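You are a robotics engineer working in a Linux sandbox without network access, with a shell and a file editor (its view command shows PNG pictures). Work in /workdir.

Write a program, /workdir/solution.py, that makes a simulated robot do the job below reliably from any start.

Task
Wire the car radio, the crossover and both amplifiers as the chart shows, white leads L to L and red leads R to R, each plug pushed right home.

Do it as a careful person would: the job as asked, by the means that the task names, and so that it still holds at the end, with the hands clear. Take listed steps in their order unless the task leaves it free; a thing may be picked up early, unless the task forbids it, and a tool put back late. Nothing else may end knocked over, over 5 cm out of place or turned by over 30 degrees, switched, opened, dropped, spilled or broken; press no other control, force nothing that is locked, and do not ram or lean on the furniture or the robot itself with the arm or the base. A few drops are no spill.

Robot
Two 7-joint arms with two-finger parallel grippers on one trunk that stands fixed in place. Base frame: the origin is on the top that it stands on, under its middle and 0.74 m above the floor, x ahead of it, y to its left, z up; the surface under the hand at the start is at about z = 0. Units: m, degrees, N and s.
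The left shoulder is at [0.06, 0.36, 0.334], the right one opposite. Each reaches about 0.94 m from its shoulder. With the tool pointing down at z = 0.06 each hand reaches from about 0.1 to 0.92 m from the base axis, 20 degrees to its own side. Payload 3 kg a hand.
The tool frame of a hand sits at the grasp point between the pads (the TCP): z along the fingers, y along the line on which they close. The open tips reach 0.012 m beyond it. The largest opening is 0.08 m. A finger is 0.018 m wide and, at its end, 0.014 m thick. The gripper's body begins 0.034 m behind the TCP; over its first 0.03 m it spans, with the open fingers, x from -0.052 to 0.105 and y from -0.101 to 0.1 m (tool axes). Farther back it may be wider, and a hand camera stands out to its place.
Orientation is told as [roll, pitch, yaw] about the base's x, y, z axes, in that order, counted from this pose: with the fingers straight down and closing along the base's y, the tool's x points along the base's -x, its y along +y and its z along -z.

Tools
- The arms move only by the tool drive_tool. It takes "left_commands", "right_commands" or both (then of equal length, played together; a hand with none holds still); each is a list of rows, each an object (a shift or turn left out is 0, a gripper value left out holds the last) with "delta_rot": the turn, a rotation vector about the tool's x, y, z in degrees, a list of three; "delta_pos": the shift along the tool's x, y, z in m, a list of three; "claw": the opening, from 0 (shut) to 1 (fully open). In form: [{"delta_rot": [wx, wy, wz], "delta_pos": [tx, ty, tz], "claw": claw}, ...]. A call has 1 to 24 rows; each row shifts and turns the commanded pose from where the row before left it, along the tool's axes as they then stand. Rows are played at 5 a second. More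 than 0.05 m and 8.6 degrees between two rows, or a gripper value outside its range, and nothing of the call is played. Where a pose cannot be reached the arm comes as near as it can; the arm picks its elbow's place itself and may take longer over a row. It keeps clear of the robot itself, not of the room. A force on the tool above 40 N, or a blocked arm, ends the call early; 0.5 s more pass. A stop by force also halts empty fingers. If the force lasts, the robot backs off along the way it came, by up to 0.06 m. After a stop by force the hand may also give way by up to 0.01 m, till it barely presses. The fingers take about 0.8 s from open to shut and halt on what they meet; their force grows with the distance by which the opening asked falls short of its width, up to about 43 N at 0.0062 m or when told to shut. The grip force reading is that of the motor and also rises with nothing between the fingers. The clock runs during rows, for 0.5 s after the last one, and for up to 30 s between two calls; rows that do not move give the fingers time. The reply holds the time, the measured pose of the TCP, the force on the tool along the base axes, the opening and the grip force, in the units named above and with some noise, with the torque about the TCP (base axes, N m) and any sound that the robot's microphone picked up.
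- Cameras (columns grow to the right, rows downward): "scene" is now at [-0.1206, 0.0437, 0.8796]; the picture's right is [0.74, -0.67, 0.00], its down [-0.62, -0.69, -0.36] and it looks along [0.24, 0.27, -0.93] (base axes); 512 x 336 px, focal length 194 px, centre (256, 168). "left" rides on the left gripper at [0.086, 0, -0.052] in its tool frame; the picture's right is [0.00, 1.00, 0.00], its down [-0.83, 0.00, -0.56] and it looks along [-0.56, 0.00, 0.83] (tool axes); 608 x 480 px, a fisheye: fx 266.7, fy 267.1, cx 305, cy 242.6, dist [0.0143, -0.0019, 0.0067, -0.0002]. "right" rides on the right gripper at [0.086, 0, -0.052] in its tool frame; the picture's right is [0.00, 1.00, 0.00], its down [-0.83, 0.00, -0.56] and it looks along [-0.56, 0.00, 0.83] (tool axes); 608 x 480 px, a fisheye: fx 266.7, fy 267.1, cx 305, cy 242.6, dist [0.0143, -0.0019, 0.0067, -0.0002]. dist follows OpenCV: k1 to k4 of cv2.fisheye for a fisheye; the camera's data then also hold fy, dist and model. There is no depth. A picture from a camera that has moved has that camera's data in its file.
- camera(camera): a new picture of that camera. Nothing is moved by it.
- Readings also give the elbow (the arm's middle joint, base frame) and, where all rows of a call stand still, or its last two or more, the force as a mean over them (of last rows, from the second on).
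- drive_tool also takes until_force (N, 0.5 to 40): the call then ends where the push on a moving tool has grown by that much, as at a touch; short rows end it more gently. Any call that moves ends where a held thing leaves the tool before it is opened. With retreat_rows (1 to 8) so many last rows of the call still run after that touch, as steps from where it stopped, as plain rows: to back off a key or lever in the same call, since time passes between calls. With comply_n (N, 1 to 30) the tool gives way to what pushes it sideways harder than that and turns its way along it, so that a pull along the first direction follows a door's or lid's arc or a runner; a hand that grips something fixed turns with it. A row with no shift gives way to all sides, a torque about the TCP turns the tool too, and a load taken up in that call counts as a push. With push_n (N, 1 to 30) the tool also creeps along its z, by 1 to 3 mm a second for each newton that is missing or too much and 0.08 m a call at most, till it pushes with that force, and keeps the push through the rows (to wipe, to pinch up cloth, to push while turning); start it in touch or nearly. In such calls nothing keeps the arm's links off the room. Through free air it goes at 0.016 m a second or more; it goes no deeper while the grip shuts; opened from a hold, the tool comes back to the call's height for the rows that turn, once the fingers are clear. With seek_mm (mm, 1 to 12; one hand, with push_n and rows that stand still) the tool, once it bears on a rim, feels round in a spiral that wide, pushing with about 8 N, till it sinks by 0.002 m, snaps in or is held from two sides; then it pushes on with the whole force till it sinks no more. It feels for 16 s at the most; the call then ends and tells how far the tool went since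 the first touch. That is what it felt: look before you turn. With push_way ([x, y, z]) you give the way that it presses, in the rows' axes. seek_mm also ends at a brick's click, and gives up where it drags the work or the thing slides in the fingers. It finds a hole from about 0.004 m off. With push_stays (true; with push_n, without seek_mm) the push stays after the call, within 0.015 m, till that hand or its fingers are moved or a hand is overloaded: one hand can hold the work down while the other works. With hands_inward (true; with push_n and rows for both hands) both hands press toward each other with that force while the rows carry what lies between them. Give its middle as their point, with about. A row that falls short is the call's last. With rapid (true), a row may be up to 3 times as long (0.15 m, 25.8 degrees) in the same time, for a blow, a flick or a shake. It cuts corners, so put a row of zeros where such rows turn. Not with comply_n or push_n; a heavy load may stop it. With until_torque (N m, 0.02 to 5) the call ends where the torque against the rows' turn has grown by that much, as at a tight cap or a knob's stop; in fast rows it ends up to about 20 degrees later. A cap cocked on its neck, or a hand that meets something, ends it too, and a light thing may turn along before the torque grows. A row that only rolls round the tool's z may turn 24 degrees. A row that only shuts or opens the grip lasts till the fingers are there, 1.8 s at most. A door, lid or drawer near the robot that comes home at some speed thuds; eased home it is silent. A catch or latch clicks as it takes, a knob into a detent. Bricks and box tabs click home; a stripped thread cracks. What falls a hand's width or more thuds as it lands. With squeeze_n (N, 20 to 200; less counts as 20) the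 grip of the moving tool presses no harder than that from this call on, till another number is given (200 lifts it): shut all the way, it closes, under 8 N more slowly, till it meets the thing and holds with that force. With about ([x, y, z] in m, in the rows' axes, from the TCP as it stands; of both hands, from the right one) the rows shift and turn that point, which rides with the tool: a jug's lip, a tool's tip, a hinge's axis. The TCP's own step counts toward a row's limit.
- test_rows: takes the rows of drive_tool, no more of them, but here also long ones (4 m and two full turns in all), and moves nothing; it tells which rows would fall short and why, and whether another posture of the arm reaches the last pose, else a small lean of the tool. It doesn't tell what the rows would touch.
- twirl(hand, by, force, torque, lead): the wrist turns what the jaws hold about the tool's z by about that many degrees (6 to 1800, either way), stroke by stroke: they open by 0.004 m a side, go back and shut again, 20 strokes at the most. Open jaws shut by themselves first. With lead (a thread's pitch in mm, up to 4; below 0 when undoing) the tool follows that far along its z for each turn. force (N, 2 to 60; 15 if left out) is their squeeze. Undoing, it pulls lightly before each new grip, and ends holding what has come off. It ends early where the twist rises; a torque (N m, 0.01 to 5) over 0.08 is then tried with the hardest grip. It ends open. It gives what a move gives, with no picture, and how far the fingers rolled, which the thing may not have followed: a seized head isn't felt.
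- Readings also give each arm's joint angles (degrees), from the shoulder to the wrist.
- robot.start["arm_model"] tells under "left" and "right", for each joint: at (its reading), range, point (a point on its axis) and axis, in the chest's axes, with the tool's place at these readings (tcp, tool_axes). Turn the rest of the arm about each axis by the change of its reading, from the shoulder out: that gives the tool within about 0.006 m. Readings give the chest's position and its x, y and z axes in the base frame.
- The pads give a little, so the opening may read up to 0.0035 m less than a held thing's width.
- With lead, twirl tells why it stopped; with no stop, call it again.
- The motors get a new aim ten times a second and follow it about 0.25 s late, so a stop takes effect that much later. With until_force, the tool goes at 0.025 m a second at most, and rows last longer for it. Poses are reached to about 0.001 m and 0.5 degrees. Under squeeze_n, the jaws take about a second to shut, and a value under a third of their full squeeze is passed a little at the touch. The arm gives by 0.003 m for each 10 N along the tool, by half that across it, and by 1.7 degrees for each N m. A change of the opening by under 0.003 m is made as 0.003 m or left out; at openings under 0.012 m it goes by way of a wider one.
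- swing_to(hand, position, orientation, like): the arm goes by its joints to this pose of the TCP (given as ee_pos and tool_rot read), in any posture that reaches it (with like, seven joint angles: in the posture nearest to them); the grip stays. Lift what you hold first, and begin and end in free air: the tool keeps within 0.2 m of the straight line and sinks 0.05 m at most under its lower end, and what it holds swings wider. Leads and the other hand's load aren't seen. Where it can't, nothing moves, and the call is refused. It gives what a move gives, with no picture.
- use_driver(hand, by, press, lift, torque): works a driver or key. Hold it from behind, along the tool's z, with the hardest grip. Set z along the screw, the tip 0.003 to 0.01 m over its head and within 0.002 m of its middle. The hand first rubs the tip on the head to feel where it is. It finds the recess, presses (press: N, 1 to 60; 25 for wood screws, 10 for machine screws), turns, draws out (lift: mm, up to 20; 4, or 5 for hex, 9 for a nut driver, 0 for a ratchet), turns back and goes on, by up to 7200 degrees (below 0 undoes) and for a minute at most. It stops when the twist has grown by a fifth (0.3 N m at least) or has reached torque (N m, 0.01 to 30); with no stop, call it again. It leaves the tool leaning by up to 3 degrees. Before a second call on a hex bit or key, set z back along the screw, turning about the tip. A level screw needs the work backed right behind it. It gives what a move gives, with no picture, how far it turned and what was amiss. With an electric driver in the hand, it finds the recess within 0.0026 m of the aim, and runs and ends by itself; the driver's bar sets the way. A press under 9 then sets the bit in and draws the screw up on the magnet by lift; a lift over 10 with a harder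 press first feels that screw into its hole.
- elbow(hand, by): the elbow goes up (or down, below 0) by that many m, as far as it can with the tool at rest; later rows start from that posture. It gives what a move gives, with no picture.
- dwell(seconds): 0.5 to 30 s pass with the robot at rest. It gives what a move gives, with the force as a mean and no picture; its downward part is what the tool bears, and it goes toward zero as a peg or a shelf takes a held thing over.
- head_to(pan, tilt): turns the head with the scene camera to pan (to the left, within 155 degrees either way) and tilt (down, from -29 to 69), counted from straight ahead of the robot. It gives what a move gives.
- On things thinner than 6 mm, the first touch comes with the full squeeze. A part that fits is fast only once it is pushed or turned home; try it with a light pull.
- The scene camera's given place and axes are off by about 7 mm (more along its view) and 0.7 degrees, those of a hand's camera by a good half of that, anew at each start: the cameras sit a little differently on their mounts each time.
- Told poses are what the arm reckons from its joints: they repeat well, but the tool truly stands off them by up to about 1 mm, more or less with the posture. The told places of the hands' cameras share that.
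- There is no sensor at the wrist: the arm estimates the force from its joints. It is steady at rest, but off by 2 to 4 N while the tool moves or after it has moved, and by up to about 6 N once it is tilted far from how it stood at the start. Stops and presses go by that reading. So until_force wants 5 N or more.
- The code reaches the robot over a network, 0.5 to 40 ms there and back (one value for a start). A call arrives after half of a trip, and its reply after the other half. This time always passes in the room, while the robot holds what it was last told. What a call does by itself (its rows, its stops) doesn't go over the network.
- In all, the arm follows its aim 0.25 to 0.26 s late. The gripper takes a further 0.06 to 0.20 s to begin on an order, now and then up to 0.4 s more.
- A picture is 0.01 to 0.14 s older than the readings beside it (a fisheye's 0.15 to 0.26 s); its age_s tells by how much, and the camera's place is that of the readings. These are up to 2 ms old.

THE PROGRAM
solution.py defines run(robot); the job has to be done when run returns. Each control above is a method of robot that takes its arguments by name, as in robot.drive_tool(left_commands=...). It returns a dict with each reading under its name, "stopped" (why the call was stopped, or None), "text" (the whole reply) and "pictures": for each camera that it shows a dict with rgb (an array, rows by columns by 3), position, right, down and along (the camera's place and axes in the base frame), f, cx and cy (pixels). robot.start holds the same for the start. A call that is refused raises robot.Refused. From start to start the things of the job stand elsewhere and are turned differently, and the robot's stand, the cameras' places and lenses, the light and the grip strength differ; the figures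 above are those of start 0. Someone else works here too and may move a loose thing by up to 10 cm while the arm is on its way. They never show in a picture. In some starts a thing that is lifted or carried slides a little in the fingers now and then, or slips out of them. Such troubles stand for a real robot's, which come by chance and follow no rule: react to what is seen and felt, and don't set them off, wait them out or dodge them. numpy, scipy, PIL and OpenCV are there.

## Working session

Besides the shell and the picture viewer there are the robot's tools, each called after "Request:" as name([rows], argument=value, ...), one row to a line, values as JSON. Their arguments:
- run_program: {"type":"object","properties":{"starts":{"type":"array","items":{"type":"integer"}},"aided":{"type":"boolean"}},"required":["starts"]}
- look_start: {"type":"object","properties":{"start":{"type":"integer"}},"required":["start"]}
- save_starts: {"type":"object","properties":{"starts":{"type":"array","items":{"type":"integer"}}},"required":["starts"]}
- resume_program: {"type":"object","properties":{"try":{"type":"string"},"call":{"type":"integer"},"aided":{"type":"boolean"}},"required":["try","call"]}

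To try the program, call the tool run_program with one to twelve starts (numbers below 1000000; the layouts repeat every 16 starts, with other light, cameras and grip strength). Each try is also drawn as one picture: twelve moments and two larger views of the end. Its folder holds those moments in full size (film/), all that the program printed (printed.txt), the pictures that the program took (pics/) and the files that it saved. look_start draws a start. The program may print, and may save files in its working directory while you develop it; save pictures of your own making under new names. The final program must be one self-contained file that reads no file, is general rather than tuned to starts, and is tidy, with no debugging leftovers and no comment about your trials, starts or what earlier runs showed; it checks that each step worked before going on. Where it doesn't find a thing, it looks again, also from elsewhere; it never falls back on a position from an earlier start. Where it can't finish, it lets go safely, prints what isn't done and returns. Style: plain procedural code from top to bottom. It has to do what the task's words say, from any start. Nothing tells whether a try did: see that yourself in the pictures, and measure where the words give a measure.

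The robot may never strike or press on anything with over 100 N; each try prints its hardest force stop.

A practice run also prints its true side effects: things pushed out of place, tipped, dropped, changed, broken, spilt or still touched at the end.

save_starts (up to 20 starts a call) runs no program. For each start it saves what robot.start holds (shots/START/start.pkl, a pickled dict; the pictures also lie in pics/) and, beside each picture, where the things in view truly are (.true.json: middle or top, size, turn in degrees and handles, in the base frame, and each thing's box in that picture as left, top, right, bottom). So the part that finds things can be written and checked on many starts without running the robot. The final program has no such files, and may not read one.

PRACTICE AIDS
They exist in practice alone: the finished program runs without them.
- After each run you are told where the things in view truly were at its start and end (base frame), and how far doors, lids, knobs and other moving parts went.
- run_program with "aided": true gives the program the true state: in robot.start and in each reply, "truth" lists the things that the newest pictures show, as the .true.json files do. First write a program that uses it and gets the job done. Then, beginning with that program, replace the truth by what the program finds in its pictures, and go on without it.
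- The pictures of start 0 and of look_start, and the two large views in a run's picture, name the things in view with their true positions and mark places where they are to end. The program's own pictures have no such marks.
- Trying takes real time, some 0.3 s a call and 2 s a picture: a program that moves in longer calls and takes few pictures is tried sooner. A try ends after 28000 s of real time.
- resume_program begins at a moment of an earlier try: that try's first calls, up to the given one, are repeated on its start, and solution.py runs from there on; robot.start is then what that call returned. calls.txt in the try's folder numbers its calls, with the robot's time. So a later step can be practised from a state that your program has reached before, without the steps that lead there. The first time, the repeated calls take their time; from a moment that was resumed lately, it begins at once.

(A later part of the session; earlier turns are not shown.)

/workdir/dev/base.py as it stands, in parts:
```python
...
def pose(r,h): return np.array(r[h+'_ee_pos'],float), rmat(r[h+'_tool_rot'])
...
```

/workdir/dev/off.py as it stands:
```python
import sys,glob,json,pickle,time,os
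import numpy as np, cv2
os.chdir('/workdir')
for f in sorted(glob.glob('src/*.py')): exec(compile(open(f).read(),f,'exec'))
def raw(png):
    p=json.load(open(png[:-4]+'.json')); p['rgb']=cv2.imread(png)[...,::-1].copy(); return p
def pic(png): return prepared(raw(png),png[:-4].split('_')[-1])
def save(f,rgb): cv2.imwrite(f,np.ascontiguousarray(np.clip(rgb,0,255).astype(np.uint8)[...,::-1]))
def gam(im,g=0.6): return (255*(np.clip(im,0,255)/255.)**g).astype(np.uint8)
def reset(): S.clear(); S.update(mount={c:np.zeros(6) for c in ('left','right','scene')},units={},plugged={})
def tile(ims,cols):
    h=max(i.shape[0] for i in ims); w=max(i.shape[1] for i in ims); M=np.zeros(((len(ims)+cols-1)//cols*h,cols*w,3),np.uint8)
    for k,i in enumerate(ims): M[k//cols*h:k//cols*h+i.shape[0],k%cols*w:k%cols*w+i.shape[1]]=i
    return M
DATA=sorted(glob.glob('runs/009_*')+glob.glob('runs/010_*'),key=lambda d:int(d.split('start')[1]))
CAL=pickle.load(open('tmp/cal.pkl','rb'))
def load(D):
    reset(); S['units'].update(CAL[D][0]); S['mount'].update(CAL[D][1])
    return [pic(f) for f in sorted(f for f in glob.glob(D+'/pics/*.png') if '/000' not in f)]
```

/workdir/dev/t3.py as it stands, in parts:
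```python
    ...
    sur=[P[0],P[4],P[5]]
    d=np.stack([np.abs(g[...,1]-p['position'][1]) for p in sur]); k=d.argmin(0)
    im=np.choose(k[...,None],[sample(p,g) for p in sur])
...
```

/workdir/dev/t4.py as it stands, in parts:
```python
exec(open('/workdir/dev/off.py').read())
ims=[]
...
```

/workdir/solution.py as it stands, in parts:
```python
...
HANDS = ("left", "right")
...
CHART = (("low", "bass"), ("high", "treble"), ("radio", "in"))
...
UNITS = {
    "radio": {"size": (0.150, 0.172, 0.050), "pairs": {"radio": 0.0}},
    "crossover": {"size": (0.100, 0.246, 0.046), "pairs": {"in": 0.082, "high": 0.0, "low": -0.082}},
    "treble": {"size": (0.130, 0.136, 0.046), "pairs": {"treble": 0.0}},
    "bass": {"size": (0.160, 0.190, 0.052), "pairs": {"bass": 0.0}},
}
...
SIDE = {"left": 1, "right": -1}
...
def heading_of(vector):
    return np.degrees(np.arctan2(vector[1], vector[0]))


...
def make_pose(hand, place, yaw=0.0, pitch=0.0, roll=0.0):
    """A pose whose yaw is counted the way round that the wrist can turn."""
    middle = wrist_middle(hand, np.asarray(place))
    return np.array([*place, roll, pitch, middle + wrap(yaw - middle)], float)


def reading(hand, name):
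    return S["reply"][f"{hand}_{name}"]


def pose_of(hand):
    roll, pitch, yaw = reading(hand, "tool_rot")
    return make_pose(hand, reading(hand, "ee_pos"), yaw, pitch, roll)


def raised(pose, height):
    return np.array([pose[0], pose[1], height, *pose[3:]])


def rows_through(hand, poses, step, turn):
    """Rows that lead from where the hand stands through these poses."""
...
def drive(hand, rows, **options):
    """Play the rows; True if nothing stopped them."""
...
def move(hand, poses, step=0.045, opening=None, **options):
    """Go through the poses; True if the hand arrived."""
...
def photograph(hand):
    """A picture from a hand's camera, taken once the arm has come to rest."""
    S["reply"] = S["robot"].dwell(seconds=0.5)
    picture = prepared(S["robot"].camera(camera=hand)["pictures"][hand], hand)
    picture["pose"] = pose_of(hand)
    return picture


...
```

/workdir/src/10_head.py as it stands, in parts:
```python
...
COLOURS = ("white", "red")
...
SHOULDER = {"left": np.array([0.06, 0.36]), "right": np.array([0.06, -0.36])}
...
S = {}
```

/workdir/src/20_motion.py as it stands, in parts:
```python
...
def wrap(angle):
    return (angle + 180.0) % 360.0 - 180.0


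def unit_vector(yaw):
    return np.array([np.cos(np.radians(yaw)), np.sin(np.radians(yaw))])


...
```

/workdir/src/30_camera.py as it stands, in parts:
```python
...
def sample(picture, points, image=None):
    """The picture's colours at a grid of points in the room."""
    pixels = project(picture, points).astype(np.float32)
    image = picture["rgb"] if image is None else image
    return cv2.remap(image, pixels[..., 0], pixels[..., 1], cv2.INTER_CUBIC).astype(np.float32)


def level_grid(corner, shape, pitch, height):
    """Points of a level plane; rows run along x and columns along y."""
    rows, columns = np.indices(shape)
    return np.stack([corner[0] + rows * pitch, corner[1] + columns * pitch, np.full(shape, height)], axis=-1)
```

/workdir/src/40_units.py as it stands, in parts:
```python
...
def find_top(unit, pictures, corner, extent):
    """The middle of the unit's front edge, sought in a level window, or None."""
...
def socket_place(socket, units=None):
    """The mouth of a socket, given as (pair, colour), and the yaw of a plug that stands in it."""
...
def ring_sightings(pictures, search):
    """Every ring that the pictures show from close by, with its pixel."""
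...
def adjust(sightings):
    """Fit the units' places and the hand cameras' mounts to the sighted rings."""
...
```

View /workdir/tmp/a.png

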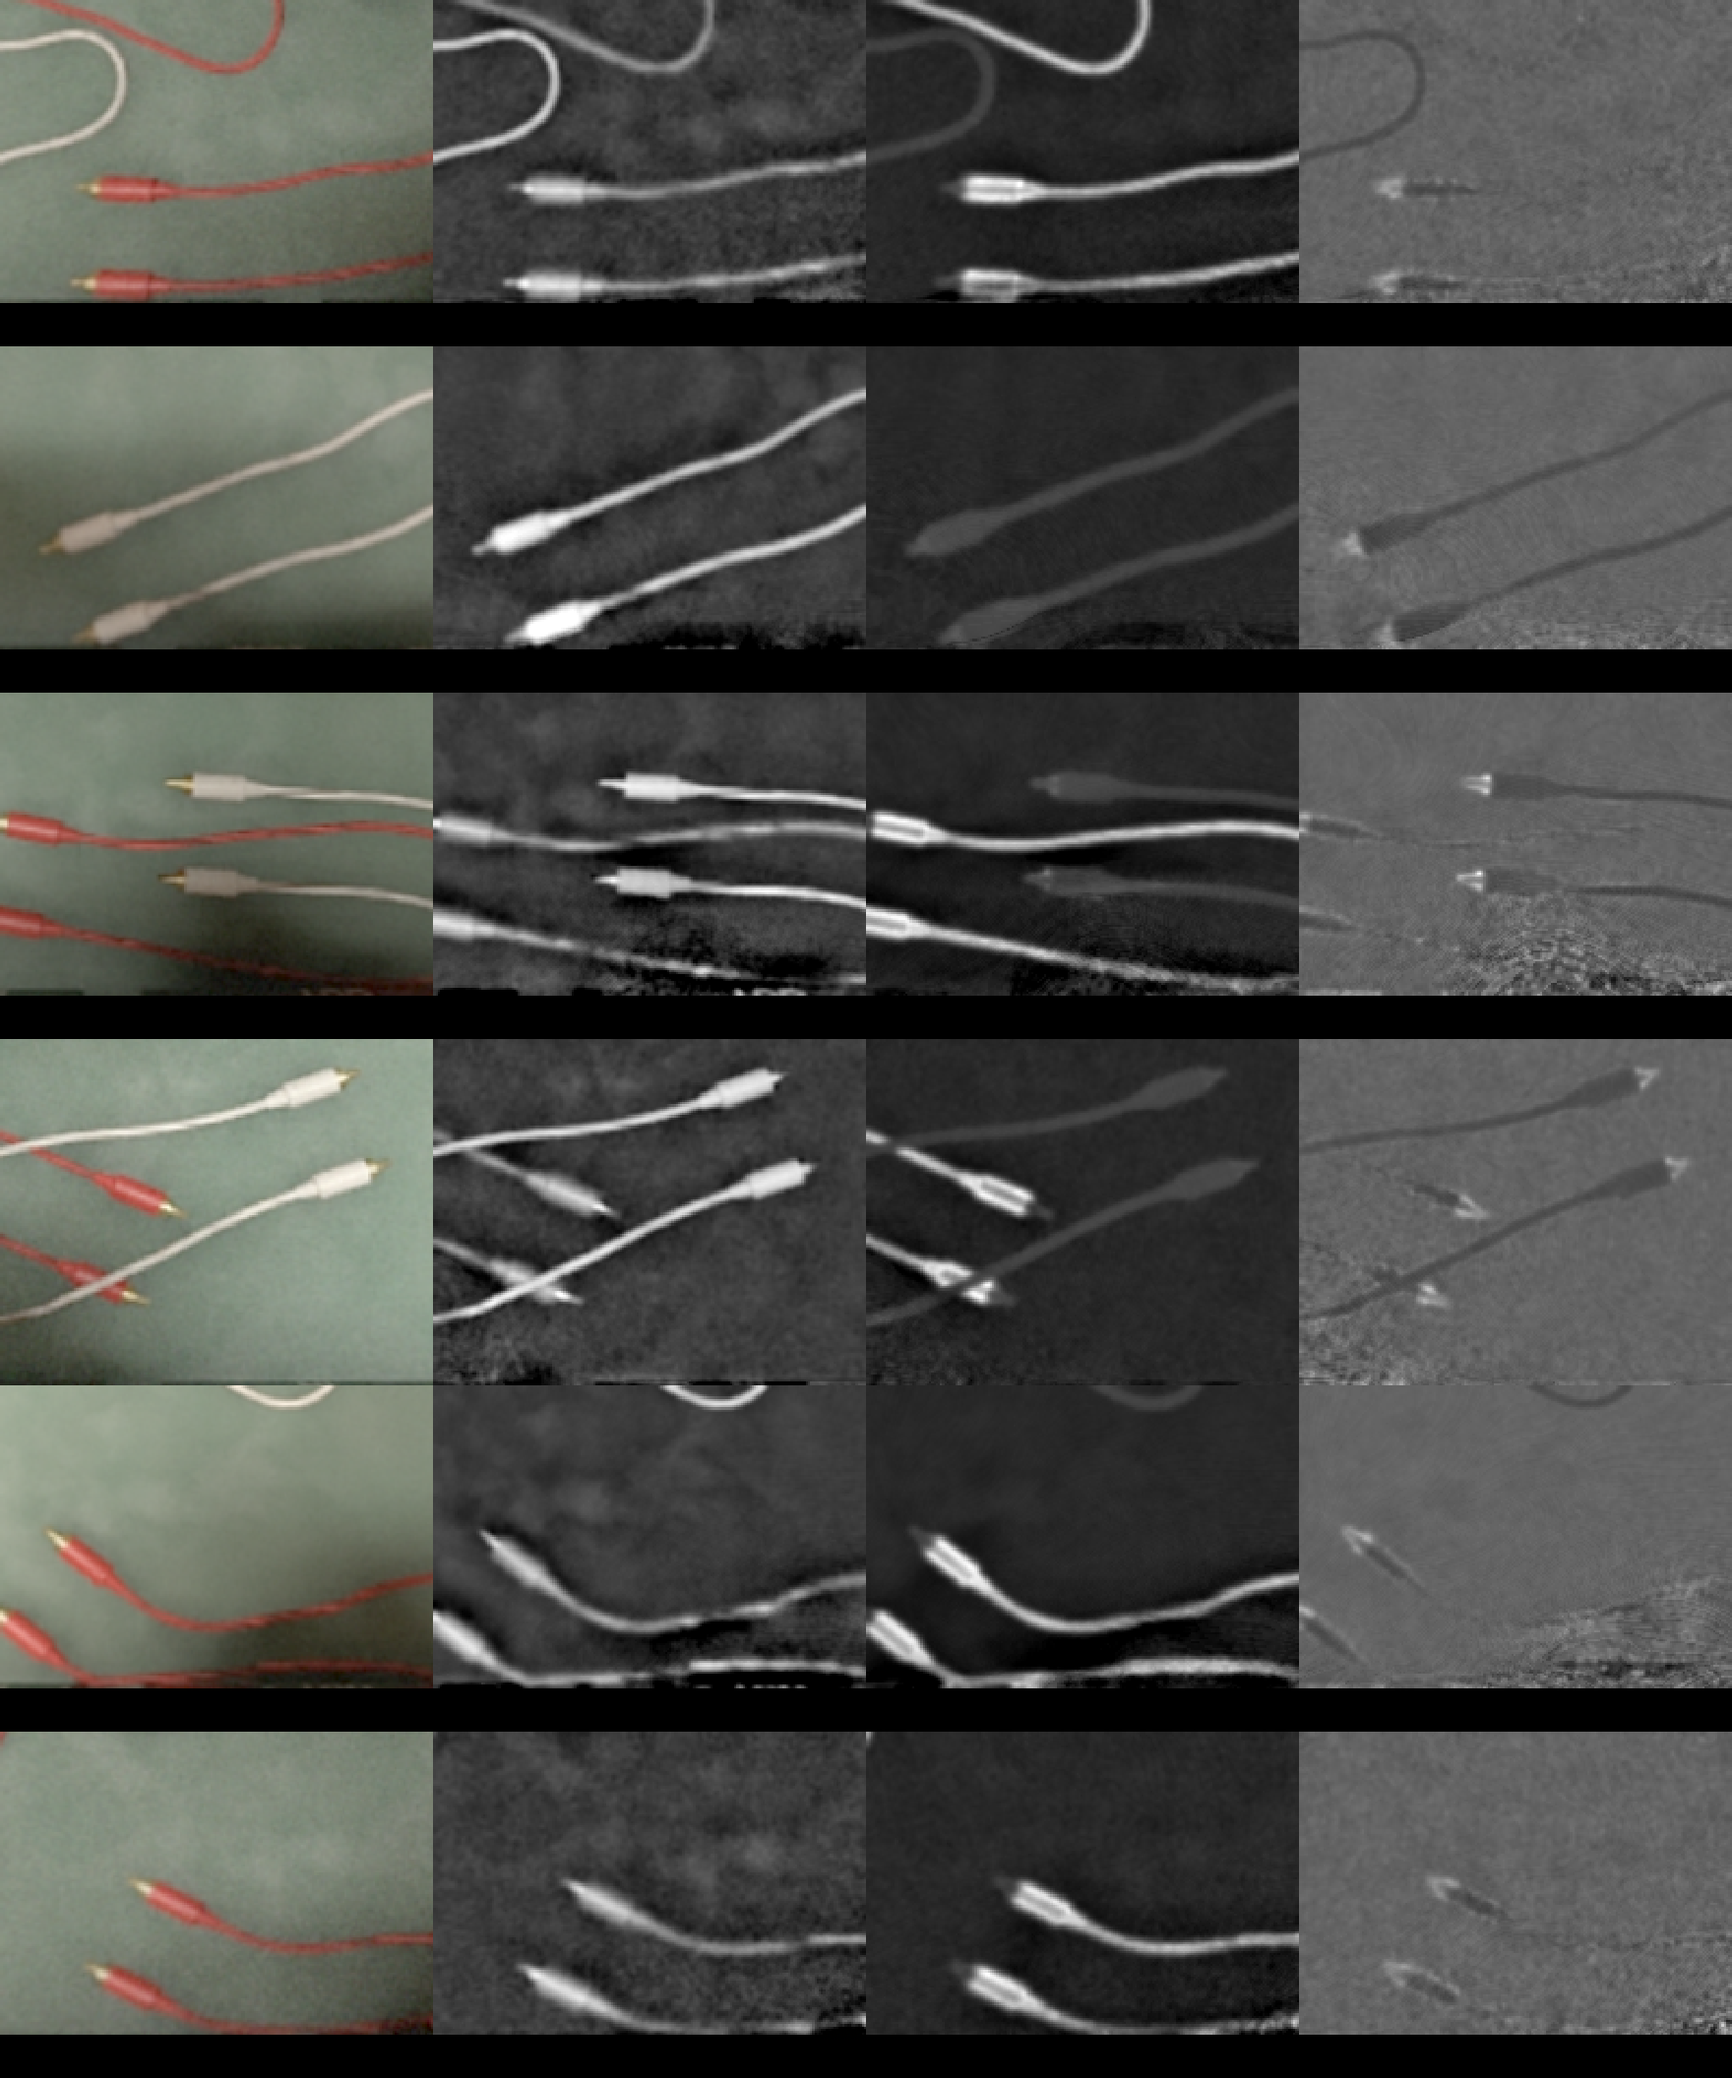

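```bash
cd /workdir && cat > src/50_leads.py <<'E'


# ---------------------------------------------------------------- finding the leads

def ramp(values, low, high):
    return np.clip((values - low) / (high - low), 0.0, 1.0)


def front_line():
    return min(unit[0] for unit in S["units"].values())


def table_view(picture, corner, extent):
    """A map of the table, a millimetre to the pixel, of what looks white, red or golden against it."""
    rows = int(1000 * min(extent[0], front_line() + 0.012 - corner[0]))
    grid = level_grid(corner, (rows, int(1000 * extent[1])), 0.001, PLUG_RADIUS)
    rgb = np.clip(sample(picture, grid), 0, 255)
    bare = np.minimum(np.arange(rows), int(1000 * (front_line() - 0.005 - corner[0])))
    table = cv2.medianBlur(rgb[bare].astype(np.uint8), 45)
    red, green, blue = np.moveaxis(np.log((cv2.GaussianBlur(rgb, (0, 0), 0.7) + 4.0) / (table + 4.0)), -1, 0)
    seen = rgb.max(axis=-1) > 4
    sight = picture["position"][:2] - grid[..., :2]
    for shoulder in SHOULDER.values():
        towards = shoulder - grid[..., :2]
        share = np.clip((towards * sight).sum(-1) / ((sight ** 2).sum(-1) + 1e-9), 0.0, 1.0)
        seen &= np.linalg.norm(towards - share[..., None] * sight, axis=-1) > 0.082
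    maps = {"red": ramp(red - green, 0.3, 0.65),
            "white": ramp(green, 0.08, 0.42) * ramp(red - green, 0.03, 0.11) * ramp(green - blue, 0.2, 0.05),
            "gold": ramp(green - blue, 0.08, 0.28) * ramp(red, 0.05, 0.3)}
    view = {name: (values * seen).astype(np.float32) for name, values in maps.items()}
    view["clutter"] = np.minimum(view["red"] + view["white"] + view["gold"], 1.0)
    view.update(hidden=(~seen).astype(np.float32), corner=np.asarray(corner), picture=picture)
    return view


def look_up(view, layer, points):
    """The values of one of the view's maps at these points of the table."""
    cells = ((points - view["corner"]) * 1000.0).astype(np.float32)
    flat = cells.reshape(-1, cells.shape[-2], 2)
    values = [cv2.remap(view[layer], part[..., 1], part[..., 0], cv2.INTER_LINEAR)
              for part in np.split(flat, range(30000, len(flat), 30000))]
    return np.concatenate(values).reshape(cells.shape[:-1])


def patch(spots, ahead, aside):
    """For each spot [x, y, yaw] the points that lie so many millimetres ahead of it and beside it."""
    ahead, aside = (0.001 * values.ravel() for values in np.meshgrid(ahead, aside))
    forward = unit_vector(spots[:, 2]).T[:, None]
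    return spots[:, None, :2] + forward * ahead[:, None] + forward[..., ::-1] * [-1, 1] * aside[:, None]


def plug_score(view, colour, spots):
    """How much each spot looks like the middle of a plug's body: about 1 for a plain one."""
    def mean(layer, ahead, aside):
        return look_up(view, layer, patch(spots, ahead, aside)).mean(axis=1)

    along = (-10.5, -7, -3.5, 0, 3.5, 7, 10.5)
    return (mean(colour, along, (-4.5, -2, 2, 4.5)) - 0.5 * mean(colour, along, (-8.5, 8.5))
            - 0.5 * mean(colour, (14, 17, 21, 25), (-4.5, -2, 2, 4.5)) - 0.3 * mean(colour, (-15, -18), (-6, 6))
            + 0.3 * mean(colour, (-15, -19, -23), (-1, 1)) + 0.6 * mean("gold", (13.5, 15.5, 18, 21), (-2.5, 0, 2.5))
            - 0.3)


def find_plugs(view):
    """The plugs that lie in the view, each with its colour, its spot [x, y, yaw] and its score."""
    plugs = []
    for colour in COLOURS:
        thick = np.argwhere(cv2.GaussianBlur(view[colour], (0, 0), 3.5)[::2, ::2] > 0.62) * 0.002 + view["corner"]
        spots = np.column_stack([np.repeat(thick, 30, axis=0), np.tile(np.arange(0.0, 360.0, 12.0), len(thick))])
        scores = plug_score(view, colour, spots) if len(spots) else np.zeros(0)
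        while len(scores) and scores.max() > 0.35:
            spot = spots[scores.argmax()]
            for size in (1.0, 0.4):
                near = spot + size * np.array(list(itertools.product(range(-2, 3), repeat=3))) * [0.0007, 0.0007, 3.0]
                fine = plug_score(view, colour, near)
                spot = near[fine.argmax()]
            plugs.append({"colour": colour, "spot": spot, "score": float(fine.max())})
            scores[same_plug(spots, spot)] = 0.0
    return plugs


def same_plug(spots, spot):
    """Whether the spots lie on the plug at this spot."""
    offset, forward = spots[..., :2] - spot[:2], unit_vector(spot[2])
    return (np.abs(offset @ forward) < 0.022) & (np.abs(offset @ [-forward[1], forward[0]]) < 0.009)
E
cat >> src/10_head.py <<'E'
PLUG_RADIUS = 0.006
E
cat > dev/t5.py <<'E'
exec(open('/workdir/dev/off.py').read())
def truth(D):
    T=json.load(open(f"shots/{D.split('start')[1]}/pics/000_scene.true.json"))['things']
    for c in ('left','right'): T+=json.load(open(f"shots/{D.split('start')[1]}/pics/000_{c}.true.json"))['things']
    return np.unique(np.array([t['centre'] for t in T if 'plug' in t['name']]),axis=0)
ims=[]
for D in DATA:
    P=load(D); T=truth(D); out=[]
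    for k in (0,4,5):
        p=P[k]; t=time.time()
        v=table_view(p,(0.03,p['position'][1]-0.45),(0.4,0.9)); t1=time.time()-t
        pl=find_plugs(v); t2=time.time()-t
        im=(np.dstack([v['white']+v['red']+v['gold'],v['white']+v['gold'],v['white']+0.3*v['hidden']]).clip(0,1)*255).astype(np.uint8)
        for q in pl:
            c=(q['spot'][:2]-v['corner'])*1000; e=c+25*unit_vector(q['spot'][2])
            cv2.line(im,(int(c[1]),int(c[0])),(int(e[1]),int(e[0])),(0,255,0),1); cv2.putText(im,'%.2f'%q['score'],(int(c[1])-15,int(c[0])-10),0,0.5,(0,255,255),1)
            m=q['spot'][:2]+0.002*unit_vector(q['spot'][2]); d=T[:,:2]-m; j=np.linalg.norm(d,axis=1).argmin()
            if np.linalg.norm(d[j])<0.02: out.append([d[j]@unit_vector(q['spot'][2]),d[j]@unit_vector(q['spot'][2]+90)])
        ims.append(cv2.resize(im,None,fx=0.72,fy=0.72,interpolation=cv2.INTER_AREA))
    out=np.array(out)*1000; print(D,len(out),out.mean(0).round(1),out.std(0).round(1),'%.2f %.2f'%(t1,t2))
save('tmp/a.png',tile(ims[:15],3)); save('tmp/b.png',tile(ims[15:],3))
E
python3 dev/t5.py
```

```text
runs/009_start0 30 [-0.2 -0.6] [1.2 4.3] 0.11 0.19
runs/010_start1 27 [-1.4  1.1] [4.  1.6] 0.11 0.17
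runs/010_start3 18 [0.7 0.4] [1.8 1. ] 0.11 0.19
runs/010_start4 28 [-0.8  0.7] [1.8 0.9] 0.12 0.19
runs/010_start7 27 [-1.9  1.1] [4.2 1.5] 0.14 0.21
runs/010_start9 19 [-0.6 -0.4] [2.8 1.2] 0.13 0.21
runs/009_start11 16 [0.7 0.2] [1.9 1.7] 0.11 0.19
runs/010_start12 30 [-0.4  0.4] [2.  0.8] 0.13 0.20
runs/010_start13 28 [-0.4  0.6] [1.9 1. ] 0.11 0.19
runs/010_start14 30 [-1.2 -0.4] [2.4 0.9] 0.11 0.18
```

View /workdir/tmp/b.png

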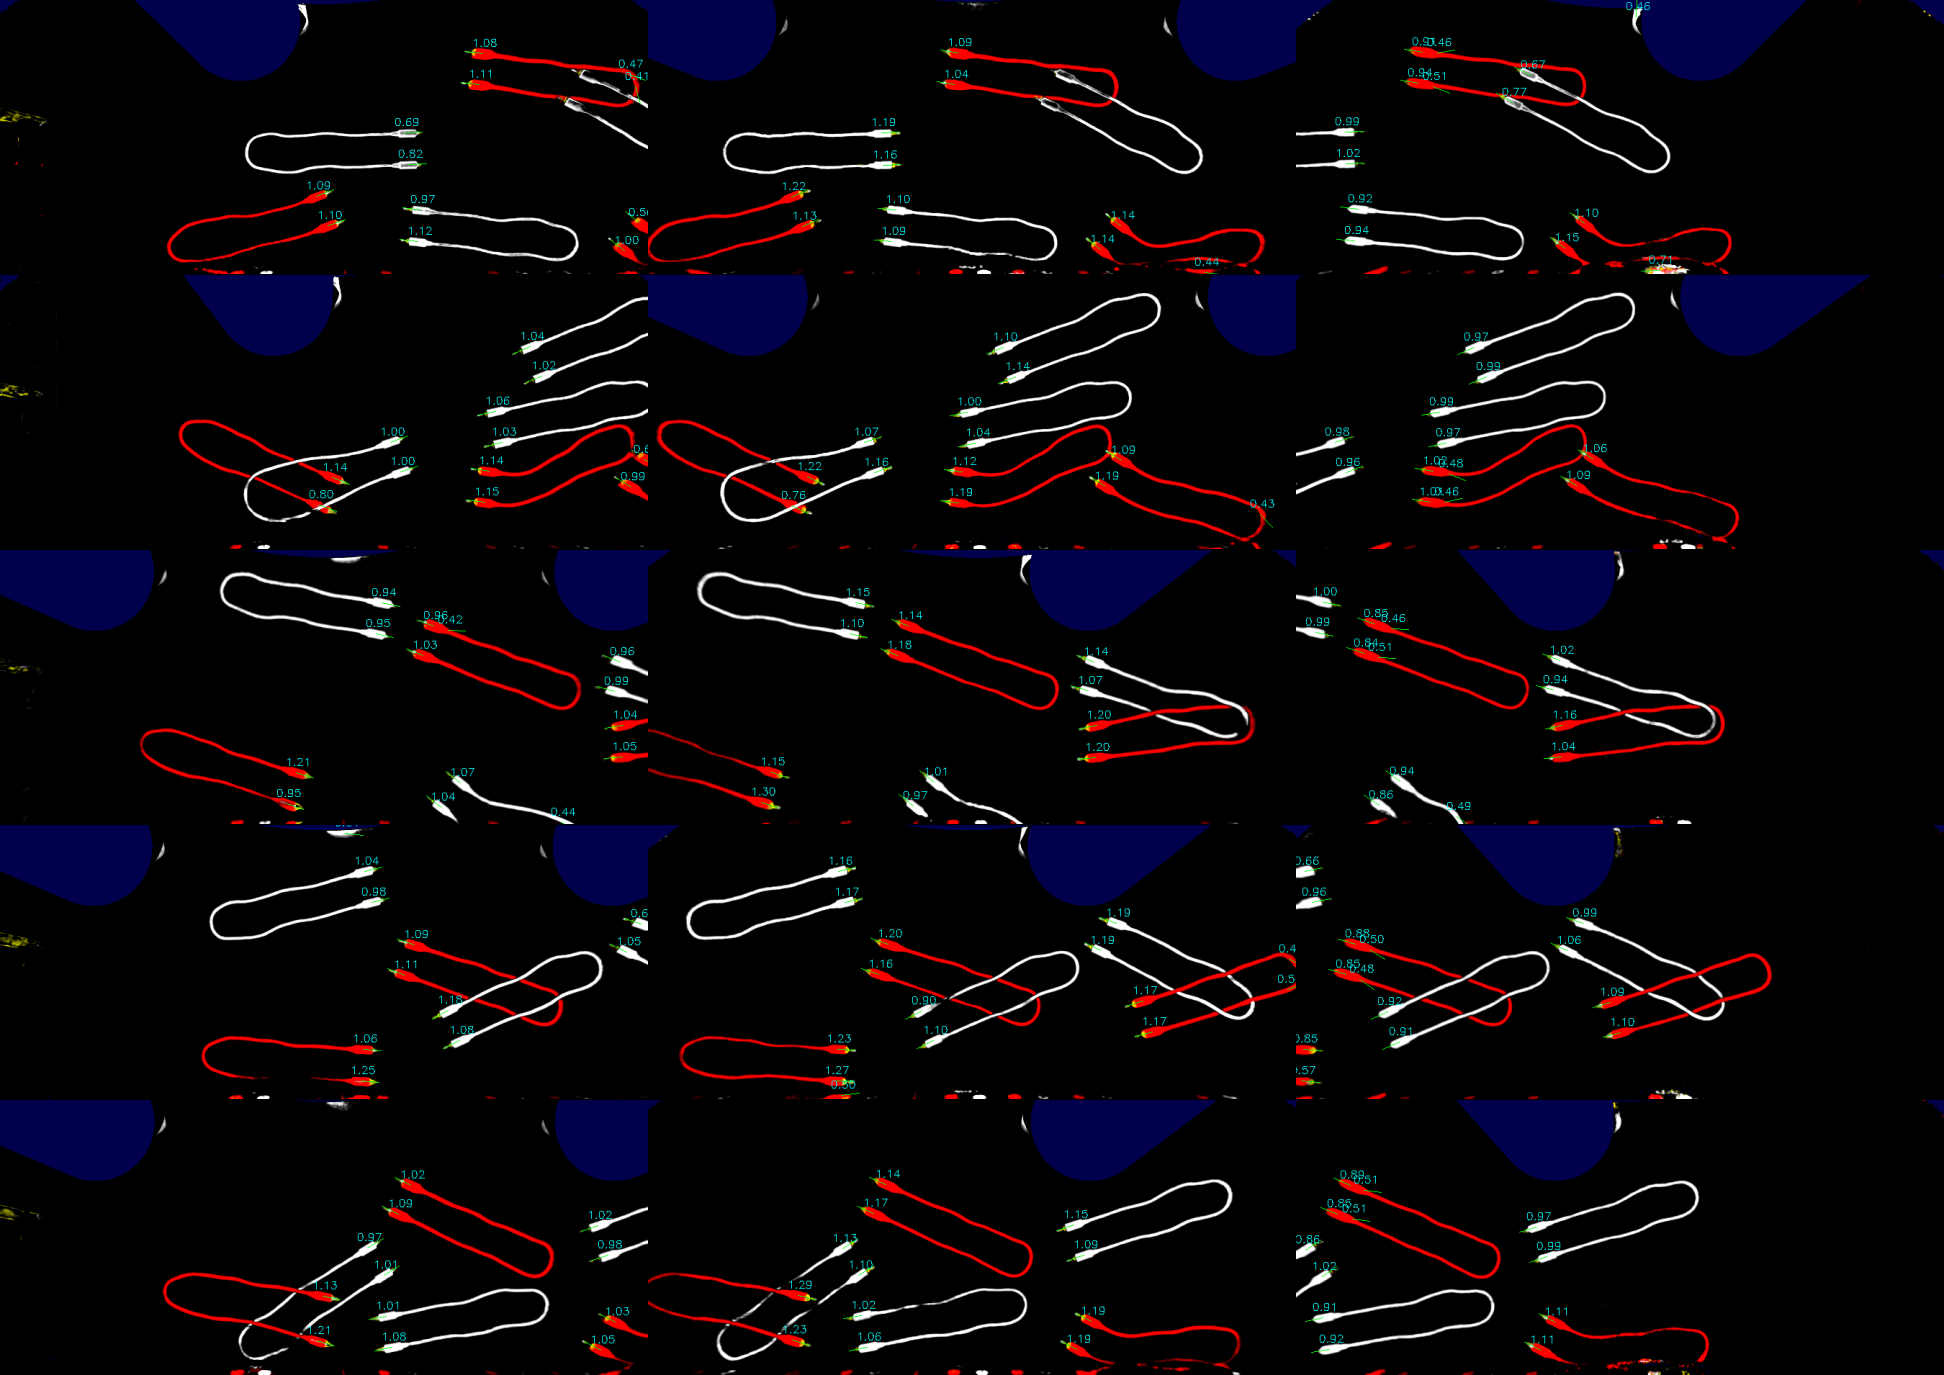

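```bash
cd /workdir && python3 - <<'E'
s=open('src/50_leads.py').read()
s=s.replace('''    red, green, blue = np.moveaxis(np.log((cv2.GaussianBlur(rgb, (0, 0), 0.7) + 4.0) / (table + 4.0)), -1, 0)
''','''    red, green, blue = np.moveaxis(np.log((cv2.GaussianBlur(rgb, (0, 0), 0.7) + 5.0) / (table + 5.0)), -1, 0)
''')
s=s.replace('''"white": ramp(green, 0.08, 0.42) * ramp(red - green, 0.03, 0.11) * ramp(green - blue, 0.2, 0.05),''',
'''"white": ramp(green + 0.6 * np.minimum(red - green, 0.2), 0.16, 0.52) * ramp(green - blue, 0.2, 0.05),''')
s=s.replace('''    maps = {"red": ramp(red - green, 0.3, 0.65),''','''    seen &= (grid[..., 0] < front_line()) | (table.max(axis=-1) > 25)
    maps = {"red": ramp(red - green, 0.28, 0.6),''')
s=s.replace("> 0.082\n","> 0.085\n")
s+='''

def loose_plugs(views, colour):
    """The plugs of this colour that are not in a socket, the plainest first."""
    found = []
    for view in views:
        for plug in view["plugs"]:
            distance = abs(plug["spot"][1] - view["picture"]["position"][1])
            if plug["colour"] == colour and distance < 0.40 and not stands_in_socket(view, plug["spot"]):
                elsewhere = max([plug_score(other, colour, plug["spot"][None])[0] for other in views if other is not view])
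                found.append(dict(plug, view=view, rank=plug["score"] + 0.3 * max(elsewhere, 0.0) - 0.9 * distance))
    plugs = []
    for plug in sorted(found, key=lambda plug: -plug["rank"]):
        if plug["rank"] > 0.5 and not any(same_plug(plug["spot"], other["spot"], 0.009 if other["view"] is plug["view"] else 0.016)
                                          for other in plugs):
            plugs.append(plug)
    return plugs[:6 - sum(socket[1] == colour for socket in S["plugged"])]


def as_seen(view, point):
    """Where a point above the table shows in the view's map."""
    camera = view["picture"]["position"]
    return (camera + (point - camera) * (camera[2] - PLUG_RADIUS) / (camera[2] - point[2]))[:2]


def standing_spot(view, socket):
    """The spot at which the view shows a plug that stands in this socket."""
    place, yaw = socket_place(socket)
    return np.array([*as_seen(view, place - BODY_FROM_MOUTH * np.array([*unit_vector(yaw), 0.0])), yaw])


def stands_in_socket(view, spot):
    return any(same_plug(spot, standing_spot(view, socket), 0.008) and abs(wrap(spot[2])) % 155 < 25
               for socket in S["plugged"])


def follow_cord(view, colour, start):
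    """Beam search along a cord: for every step the likeliest ends [x, y, yaw], their costs and their parents."""
    turns = np.array([0.0, 3, -3, 7, -7, 12, -12, 19, -19])
    ends, costs, bends, steps = start[None], np.zeros(1), np.zeros(1), []
    for _ in range(int(1.15 * CORD_LENGTH / CORD_STEP)):
        yaws = ends[:, 2:] + turns
        places = ends[:, None, :2] + CORD_STEP * np.moveaxis(unit_vector(yaws), 0, -1)
        totals = (costs[:, None] + look_up(view, "off " + colour, places) + 0.12 * (turns / 15) ** 2
                  + 0.25 * ((turns - bends[:, None]) / 10) ** 2).ravel()
        grown = np.column_stack([places.reshape(-1, 2), yaws.ravel()])
        order = np.argsort(totals)[:1200]
        cells = np.floor(grown[order] / [0.003, 0.002, 9.0]) @ [1e6, 1e3, 1.0]
        kept = order[np.sort(np.unique(cells, return_index=True)[1])[:300]]
        ends, costs, bends = grown[kept], totals[kept], turns[kept % len(turns)]
        steps.append((ends, costs, kept // len(turns)))
    return steps


def cord_path(steps, last, index):
    path = []
    for ends, _, parents in steps[last::-1]:
        path.append(ends[index])
        index = parents[index]
    return np.array(path[::-1])


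def cord_start(view, plug):
    """Where the cord leaves a plug, and its heading there."""
    spot = standing_spot(view, plug["socket"]) if "socket" in plug else plug["spot"]
    return np.array([*(spot[:2] - 0.018 * unit_vector(spot[2])), spot[2] + 180.0])


def cord_links(views, plugs):
    """For pairs of these plugs the likeliest cord between them, as (cost, path from the first to the second)."""
    links = {}
    for (first, plug), view in itertools.product(enumerate(plugs), views):
        start = cord_start(view, plug)
        if abs(start[1] - view["picture"]["position"][1]) > 0.45:
            continue
        steps = follow_cord(view, plug["colour"], start)
        sure = [step for step, (_, costs, _) in enumerate(steps[:int(CORD_LENGTH / CORD_STEP)]) if costs[0] < 6 + 0.3 * step]
        if sure and sure[-1] >= len(plug.get("cord", ())):
            plug["cord"] = cord_path(steps, sure[-1], 0)
        for second, other in enumerate(plugs):
            goal = cord_start(view, other)
            for step in range(int(0.8 * CORD_LENGTH / CORD_STEP), len(steps) * (second != first)):
                ends, costs, _ = steps[step]
                totals = (costs + ((ends[:, :2] - goal[:2]) ** 2).sum(axis=1) / 0.004 ** 2
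                          + (wrap(ends[:, 2] - goal[2] + 180.0) / 20) ** 2
                          + (((step + 1) * CORD_STEP - CORD_LENGTH) / 0.012) ** 2)
                if totals.min() < links.get((first, second), (LOST_CORD,))[0]:
                    path = cord_path(steps, step, totals.argmin())
                    links[first, second] = totals.min(), path
                    links[second, first] = totals.min(), path[::-1] + [0.0, 0.0, 180.0]
    return links


def pairings(items):
    if not items:
        yield []
    for k in range(1, len(items)):
        for rest in pairings(items[1:k] + items[k + 1:]):
            yield [(items[0], items[k])] + rest


def mark_cords(views):
    """Give each view a map of what it costs a cord of either colour to run through a place."""
    for colour, other in itertools.permutations(COLOURS):
        anywhere = np.max([view[colour] for view in views], axis=0)
        for view in views:
            likely = np.max([view[colour], 0.55 * anywhere, 0.55 * view[other], 0.4 * view["hidden"]], axis=0)
            view["off " + colour] = 2.0 * ramp(cv2.GaussianBlur(likely, (0, 0), 1.0), 0.85, 0.0) ** 1.5 - 2.0
'''
s=s.replace('''def same_plug(spots, spot):''','''def same_plug(spots, spot, width=0.009):''').replace("forward[0]]) < 0.009)","forward[0]]) < width)")
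s=s.replace('''totals = (costs[:, None] + look_up(view, "off " + colour, places) + 0.12''','''totals = (costs[:, None] + 2.0 + look_up(view, "off " + colour, places) + 0.12''')
open('src/50_leads.py','w').write(s)
E
cat >> src/10_head.py <<'E'
BODY_FROM_MOUTH = 0.016
CORD_LENGTH = 0.43
CORD_STEP = 0.005
LOST_CORD = 70.0
E
cat > dev/t6.py <<'E'
exec(open('/workdir/dev/off.py').read())
ims=[]
for D in DATA:
    P=load(D); yc=S['units']['crossover'][1]; t=time.time()
    views=[table_view(P[k],(0.03,yc-0.62),(0.4,1.14)) for k in (0,4,5)]
    for v in views: v['plugs']=find_plugs(v)
    mark_cords(views)
    im=gam(sample(P[4],level_grid((0.03,yc-0.62),views[0]['red'].shape,0.001,0.006)),0.7).copy()
    px=lambda q:np.round((q[...,:2]-views[0]['corner'])*1000).astype(np.int32)[...,::-1]
    txt=''
    for c in COLOURS:
        pl=loose_plugs(views,c); L=cord_links(views,pl)
        R=sorted((sum(L.get(p,(LOST_CORD,))[0] for p in pr),pr) for pr in pairings(list(range(len(pl)))))
        txt+=f" {c} {len(pl)} minrank {min(p['rank'] for p in pl):.2f}"
        for q in pl: cv2.line(im,tuple(px(q['spot'])),tuple(px(q['spot'][:2]+0.03*unit_vector(q['spot'][2]))),(0,255,0),1)
        if not R: continue
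        txt+=' margin %.0f '%(R[1][0]-R[0][0])
        for k,p in enumerate(R[0][1]):
            if p in L:
                txt+=' %.0f/%d'%(L[p][0],len(L[p][1])*5); cv2.polylines(im,[np.ascontiguousarray(px(L[p][1]))],False,[(0,0,255),(255,255,0),(255,0,255)][k],1)
            else: txt+=' lost'
    print(D[-7:],txt,'%.1fs'%(time.time()-t)); ims.append(cv2.resize(im,None,fx=0.8,fy=0.8,interpolation=cv2.INTER_AREA))
save('tmp/a.png',tile(ims,2))
E
python3 dev/t6.py
```

```text
_start0  white 6 minrank 1.22 margin 130  5/430 5/440 5/435 red 6 minrank 1.28 margin 130  7/430 2/435 4/430 1.8s
_start1  white 6 minrank 1.27 margin 129  6/440 5/435 3/430 red 6 minrank 1.33 margin 129  4/420 6/440 4/430 1.7s
_start3  white 6 minrank 1.28 margin 129  7/435 4/435 3/435 red 6 minrank 1.34 margin 132  4/425 3/430 3/440 1.6s
_start4  white 6 minrank 1.20 margin 129  6/435 6/440 4/430 red 6 minrank 1.35 margin 133  3/435 3/430 4/440 1.8s
_start7  white 6 minrank 1.20 margin 117  6/435 17/445 4/435 red 6 minrank 1.32 margin 116  18/445 6/430 3/435 1.7s
_start9  white 6 minrank 1.20 margin 131  4/435 5/435 3/430 red 6 minrank 1.28 margin 112  5/430 5/430 23/430 1.7s
start11  white 6 minrank 1.22 margin 131  4/435 5/430 3/430 red 6 minrank 1.06 margin 129  5/440 6/430 4/435 1.7s
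start12  white 6 minrank 1.16 margin 64  6/440 4/430 lost red 6 minrank 1.29 margin 128  6/425 6/440 3/435 1.8s
start13  white 6 minrank 1.26 margin 130  5/435 4/435 5/430 red 6 minrank 1.34 margin 127  5/425 4/435 9/440 1.7s
start14  white 6 minrank 1.20 margin 125  4/430 5/435 10/435 red 6 minrank 1.26 margin 99  3/430 38/430 4/440 1.8s
```

```bash
cd /workdir && python3 - <<'E'
import pickle,numpy as np,json
np.set_printoptions(suppress=True,precision=3,linewidth=200)
for s in range(16):
    st=pickle.load(open(f'shots/{s}/start.pkl','rb'))
    print(s,np.array(st['left_ee_pos']),np.array(st['right_ee_pos']),st['left_tool_rot'],st['right_tool_rot'],np.round(st['left_joint angles']),np.round(st['right_joint angles']))
m=st['arm_model']['left']
print(m if not isinstance(m,dict) else json.dumps(m)[:1500])
print(list(st.keys()))
E
head -c 900 runs/009_start0/calls.txt
```

```text
0 [0.36  0.44  0.312] [0.55  0.095 0.279] [0.3, 0.0, 0.0] [0.0, 0.0, 0.1] [-20. -43.   5. 160.   3.  63. -18.] [  3.  33.  50.  93. -27.  67.  58.]
1 [0.457 0.336 0.337] [ 0.54  -0.117  0.354] [0.0, 0.0, 0.0] [0.0, 0.0, 0.0] [  2. -26.   1. 145.   0.  62.   3.] [ 21.  -2.   6. 118.   0.  64.  27.]
2 [0.496 0.188 0.355] [ 0.571 -0.19   0.277] [0.0, 0.0, 0.0] [0.0, 0.0, -0.1] [ 13. -15.   8. 131.   2.  63.  20.] [ 14.   2.   5. 125.  -0.  53.  19.]
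3 [0.554 0.214 0.334] [ 0.598 -0.237  0.331] [0.0, 0.1, 0.0] [0.0, 0.0, 0.0] [ 12.  -6.   5. 125.   0.  61.  16.] [  8.   1.   5. 118.  -0.  62.  13.]
4 [0.351 0.507 0.348] [0.557 0.051 0.302] [0.0, 0.0, 0.1] [0.0, 0.0, 0.0] [-28. -42.   1. 154.   1.  68. -27.] [36. 18.  4. 98. -1. 63. 40.]
5 [0.526 0.228 0.343] [ 0.551 -0.252  0.334] [0.0, 0.0, 0.0] [0.1, -0.1, -0.1] [  8. -11.   7. 130.   2.  62.  15.] [  7.  -8.   6. 127.   1.  60.  12.]
6 [0.509 0.171 0.329] [ 0.475 -0.202  0.314] [0.0, 0.0, 0.0] [0.0, 0.1, 0.0] [ 17. -10.   6. 130.   1.  60.  22.] [ 53. -19. -31. 139. -12.  58.  30.]
7 [0.419 0.555 0.341] [ 0.526 -0.01   0.326] [-0.1, 0.2, 0.2] [0.0, 0.0, 0.0] [-28. -25.  -0. 143.  -0.  62. -28.] [ 32.   6.   5. 111.  -1.  62.  37.]
8 [0.356 0.438 0.33 ] [0.633 0.029 0.33 ] [0.0, 0.0, 0.0] [0.0, 0.0, 0.1] [-13. -45.  -1. 159.  -1.  66. -14.] [30. 26.  5. 82. -2. 71. 35.]
9 [0.641 0.196 0.294] [ 0.579 -0.31   0.36 ] [0.0, 0.0, 0.0] [-0.1, 0.0, 0.0] [ 12.  12.   4. 109.  -1.  59.  16.] [  3.  -6.   2. 121.   0.  65.   5.]
10 [0.59  0.22  0.364] [ 0.487 -0.289  0.363] [0.0, 0.0, 0.0] [0.0, 0.0, 0.0] [ 10.  -1.   5. 115.   0.  66.  15.] [  4. -21.   5. 136.   2.  65.   8.]
11 [0.644 0.125 0.335] [ 0.585 -0.355  0.306] [0.0, 0.0, 0.0] [0.0, 0.0, 0.0] [ 15.  14.   8. 100.  -2.  66.  23.] [  0.  -2.   0. 125.   0.  57.   0.]
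12 [0.419 0.517 0.319] [0.603 0.045 0.261] [0.0, 0.0, 0.1] [-0.1, 0.0, 0.1] [-23. -27.  -1. 148.  -0.  59. -23.] [ 56.  28. -24.  93.  12.  62.  30.]
13 [0.333 0.479 0.324] [0.581 0.022 0.332] [0.0, 0.0, 0.2] [0.0, 0.0, 0.0] [ -6. -49. -17. 160. -14.  68. -11.] [32. 17.  5. 96. -2. 67. 37.]
14 [0.434 0.521 0.319] [0.556 0.026 0.277] [0.0, 0.0, 0.1] [0.0, 0.0, 0.1] [-23. -24.  -0. 145.  -0.  58. -23.] [ 34.  17.   5. 105.  -2.  59.  39.]
15 [0.438 0.509 0.356] [0.558 0.11  0.351] [0.1, -0.1, -0.1] [0.0, 0.3, 0.0] [-22. -26.   0. 141.   0.  64. -22.] [40. 24.  4. 82. -2. 74. 44.]
{"at": [-21.72, -25.86, 0.25, 141.36, 0.08, 64.4, -21.65], "range": [[-164.0, 164.0], [-99.0, 99.0], [-164.0, 164.0], [6.0, 174.0], [-164.0, 164.0], [-33.0, 179.0], [-209.0, 119.0]], "point": [[0.06, 0.36, 0.0], [0.06, 0.36, 0.0], [-0.068, 0.309, 0.2844], [0.0011, 0.3361, 0.3204], [0.3565, 0.4763, 0.2295], [0.3565, 0.4763, 0.2295], [0.4385, 0.5087, 0.1226]], "axis": [[0.0, 0.0, -1.0], [-0.3701, 0.929, 0.0], [0.4051, 0.1614, -0.8999], [-0.3664, 0.9304, 0.0019], [-0.8394, -0.3315, 0.4306], [-0.367, 0.9302, 0.0007], [-0.0012, -0.0012, 1.0]], "slides": [false, false, false, false, false, false, false], "tcp": [0.4387, 0.5089, 0.0226], "tool_axes": [[-1.0, 0.002, -0.0012], [0.002, 1.0, 0.0012], [0.0012, 0.0012, -1.0]]}
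['stopped', 'text', 'clock', 'left_ee_pos', 'left_tool_rot', 'left_force', 'left_wrist_torque', 'left_width', 'left_gripper_force', 'left_joint angles', 'left_elbow', 'right_ee_pos', 'right_tool_rot', 'right_force', 'right_wrist_torque', 'right_width', 'right_gripper_force', 'right_joint angles', 'right_elbow', 'chest position', 'chest axes', 'head pan, tilt', 'pictures', 'arm_model']
1 1.4 s drive_tool
2 3.1 s drive_tool
3 4.1 s dwell
4 4.1 s camera
5 5.9 s drive_tool
6 6.9 s dwell
7 6.9 s camera
8 8.9 s drive_tool
9 9.9 s dwell
10 9.9 s camera
11 11.7 s drive_tool
12 12.7 s dwell
13 12.7 s camera
14 14.4 s drive_tool
15 15.4 s dwell
16 15.5 s camera
17 17.6 s drive_tool
18 18.8 s drive_tool
19 19.8 s dwell
20 19.8 s camera
21 21.3 s drive_tool
22 22.3 s dwell
23 22.3 s camera
24 24.0 s drive_tool
25 25.0 s dwell
26 25.0 s camera
27 26.7 s drive_tool
28 27.7 s dwell
29 27.7 s camera
```

```bash
cd /workdir && cat > src/60_looking.py <<'E'


# ---------------------------------------------------------------- looking round

def lookout(hand, y, height=0.26):
    return make_pose(hand, [0.35, y, height], 0.0, 20.0)


def swing(hand, pose, like=None):
    """Go to the pose by the joints, in whatever posture reaches it; True if the hand arrived."""
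    options = {} if like is None else {"like": like}
    try:
        S["reply"] = S["robot"].swing_to(hand=hand, position=pose[:3].tolist(),
                                         orientation=wrap(pose[3:]).tolist(), **options)
    except S["robot"].Refused:
        return False
    return np.linalg.norm(pose_of(hand)[:3] - pose[:3]) < 0.01


def go_aloft(hand, goal):
    """Lift the empty hand clear and bring it to a high pose, with the elbow straight above the arm's base."""
    here = pose_of(hand)
    arrived = move(hand, [raised(here, max(here[2], 0.16)), goal], opening=0.08)
    if not arrived or abs(reading(hand, "joint angles")[2]) > 20:
        turn = -heading_of(goal[:2] - SHOULDER[hand])
        arrived = swing(hand, goal, [turn, -15.0, 0.0, 140.0, 0.0, 35.0, turn])
    return arrived


def station(hand):
    """The y at which a hand waits and looks while the other one works."""
    return S["units"]["crossover"][1] + {"left": 0.22, "right": -0.34}[hand]


def make_room(hand, reach):
    """Take the other hand out of the way of this one, which is to go as far as these y."""
    other = HANDS[hand == "left"]
    side, middle = SIDE[other], S["units"]["crossover"][1]
    needed = min(max(side * y for y in reach) + 0.40, side * middle + {"left": 0.42, "right": 0.85}[other])
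    if side * pose_of(other)[1] < needed - 0.02:
        go_aloft(other, lookout(other, side * needed))


def find_units():
    """Find the four units from above; True if all were found."""
    pictures = []
    for shift, height in ((0.0, 0.26), (-0.14, 0.30), (0.08, 0.22)):
        for hand in sorted(HANDS, key=lambda hand: -SIDE[hand] * pose_of("left")[1] if pose_of("left")[1] < 0.33 else SIDE[hand]):
            go_aloft(hand, lookout(hand, {"left": 0.33, "right": -0.17}[hand] + shift, height))
        pictures += [photograph(hand) for hand in HANDS]
        middle = find_top("crossover", pictures, (0.3, -0.4), (0.35, 1.1))
        if middle is not None:
            units = {unit: find_top(unit, pictures, middle[:2] - [0.05, 0.65], (0.27, 1.1)) for unit in UNITS}
            if all(place is not None for place in units.values()):
                S["units"].update(units)
                return True
    return False


def measure_sockets():
    """Look at the sockets from close by with both hands; True if every unit was measured."""
    pictures = []
    for back, height in ((0.03, 0.10), (0.05, 0.115), (0.015, 0.125)):
        x, y = S["units"]["crossover"][:2]
        for hand, stops in (("right", ((-0.12, -25), (-0.28, 25), (-0.40, -20))), ("left", ((-0.06, 25), (0.12, -25), (0.22, 20)))):
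            make_room(hand, [y + offset for offset, _ in stops])
            for offset, yaw in stops:
                if move(hand, [make_pose(hand, [x - back, y + offset, height], yaw)]):
                    pictures.append(photograph(hand))
            go_aloft(hand, lookout(hand, station(hand)))
        adjust(ring_sightings(pictures, 0.039))
        rings = adjust(ring_sightings(pictures, 0.0))
        pairs = [socket[0] for _, socket, _ in rings]
        cameras = [picture["camera"] for picture, _, _ in rings]
        if all(pairs.count(pair) >= 2 for link in CHART for pair in link) and all(cameras.count(hand) >= 8 for hand in HANDS):
            return True
    return False


def survey():
    """Three views that cover the table in front of the units."""
    middle, pictures = S["units"]["crossover"][1], []
    first = min(HANDS, key=lambda hand: abs(pose_of(hand)[1] - middle + 0.06))
    make_room(first, [middle - 0.06])
    for hand, y in ((first, middle - 0.06), (first, station(first)), (HANDS[first == "left"], None)):
        go_aloft(hand, lookout(hand, station(hand) if y is None else y))
        pictures.append(photograph(hand))
    views = [table_view(picture, (0.03, middle - 0.62), (0.4, 1.14)) for picture in pictures]
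    for view in views:
        view["plugs"] = find_plugs(view)
    mark_cords(views)
    return views
E
cat > dev/e2.py <<'E'
def P(h,tag=''):
    r=S['reply']; print(tag,np.round(pose_of(h),4).tolist(),'F',r[h+'_force'],'w',r[h+'_width'],r[h+'_gripper_force'],'q',np.round(r[h+'_joint angles']).tolist(),r['stopped'])
def run(robot):
    S.update(robot=robot,reply=robot.start,mount={c:np.zeros(6) for c in HANDS},units={},plugged={})
    print(find_units(),measure_sockets()); P('left'); P('right')
    fx,by,_=S['units']['bass']; h='right'
    for (d,yaw,roll) in ((0.06,90,0),(0.09,90,0),(0.06,-90,0),(0.06,180,0),(0.03,0,0)):
        move(h,[make_pose(h,[fx-d,by,0.09],yaw),make_pose(h,[fx-d,by,0.024],yaw)],opening=0.022)
        robot.dwell(seconds=0.5)
        out=[]
        for z in np.arange(0.022,0.0085,-0.002):
            drive(h,[{'delta_pos':[0,0,0.002]},{},{}])
            out.append((round(reading(h,'ee_pos')[2]*1000,1),reading(h,'force')[2]))
            if out[-1][1]-out[0][1]>9: break
        print(d,yaw,out)
        move(h,[raised(pose_of(h),0.09)])
    go_aloft(h,lookout(h,station(h)))
    h='left'
    for pl in ([0.207,0.458,0.09],[0.251,0.46,0.09]):
        g=make_pose(h,pl,-90)
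        print(robot.test_rows(left_commands=rows_through(h,[g,raised(g,0.0126)],0.25,60))['text'][:400])
        print(swing(h,g)); P(h)
        print(robot.test_rows(left_commands=rows_through(h,[raised(g,0.0126),g,make_pose(h,[0.35,0.46,0.06],0)],0.05,20))['text'][:400])
        move(h,[raised(g,0.035)]); P(h)
        move(h,[g,make_pose(h,[0.35,0.46,0.08],0)]); P(h)
        go_aloft(h,lookout(h,station(h))); P(h)
E
cat > dev/build.sh <<'E'
#!/bin/bash
cd /workdir; cat src/*.py "$@" > solution.py; python3 -m py_compile solution.py
E
chmod +x dev/build.sh; dev/build.sh dev/e2.py
```

```text
(no output)
```

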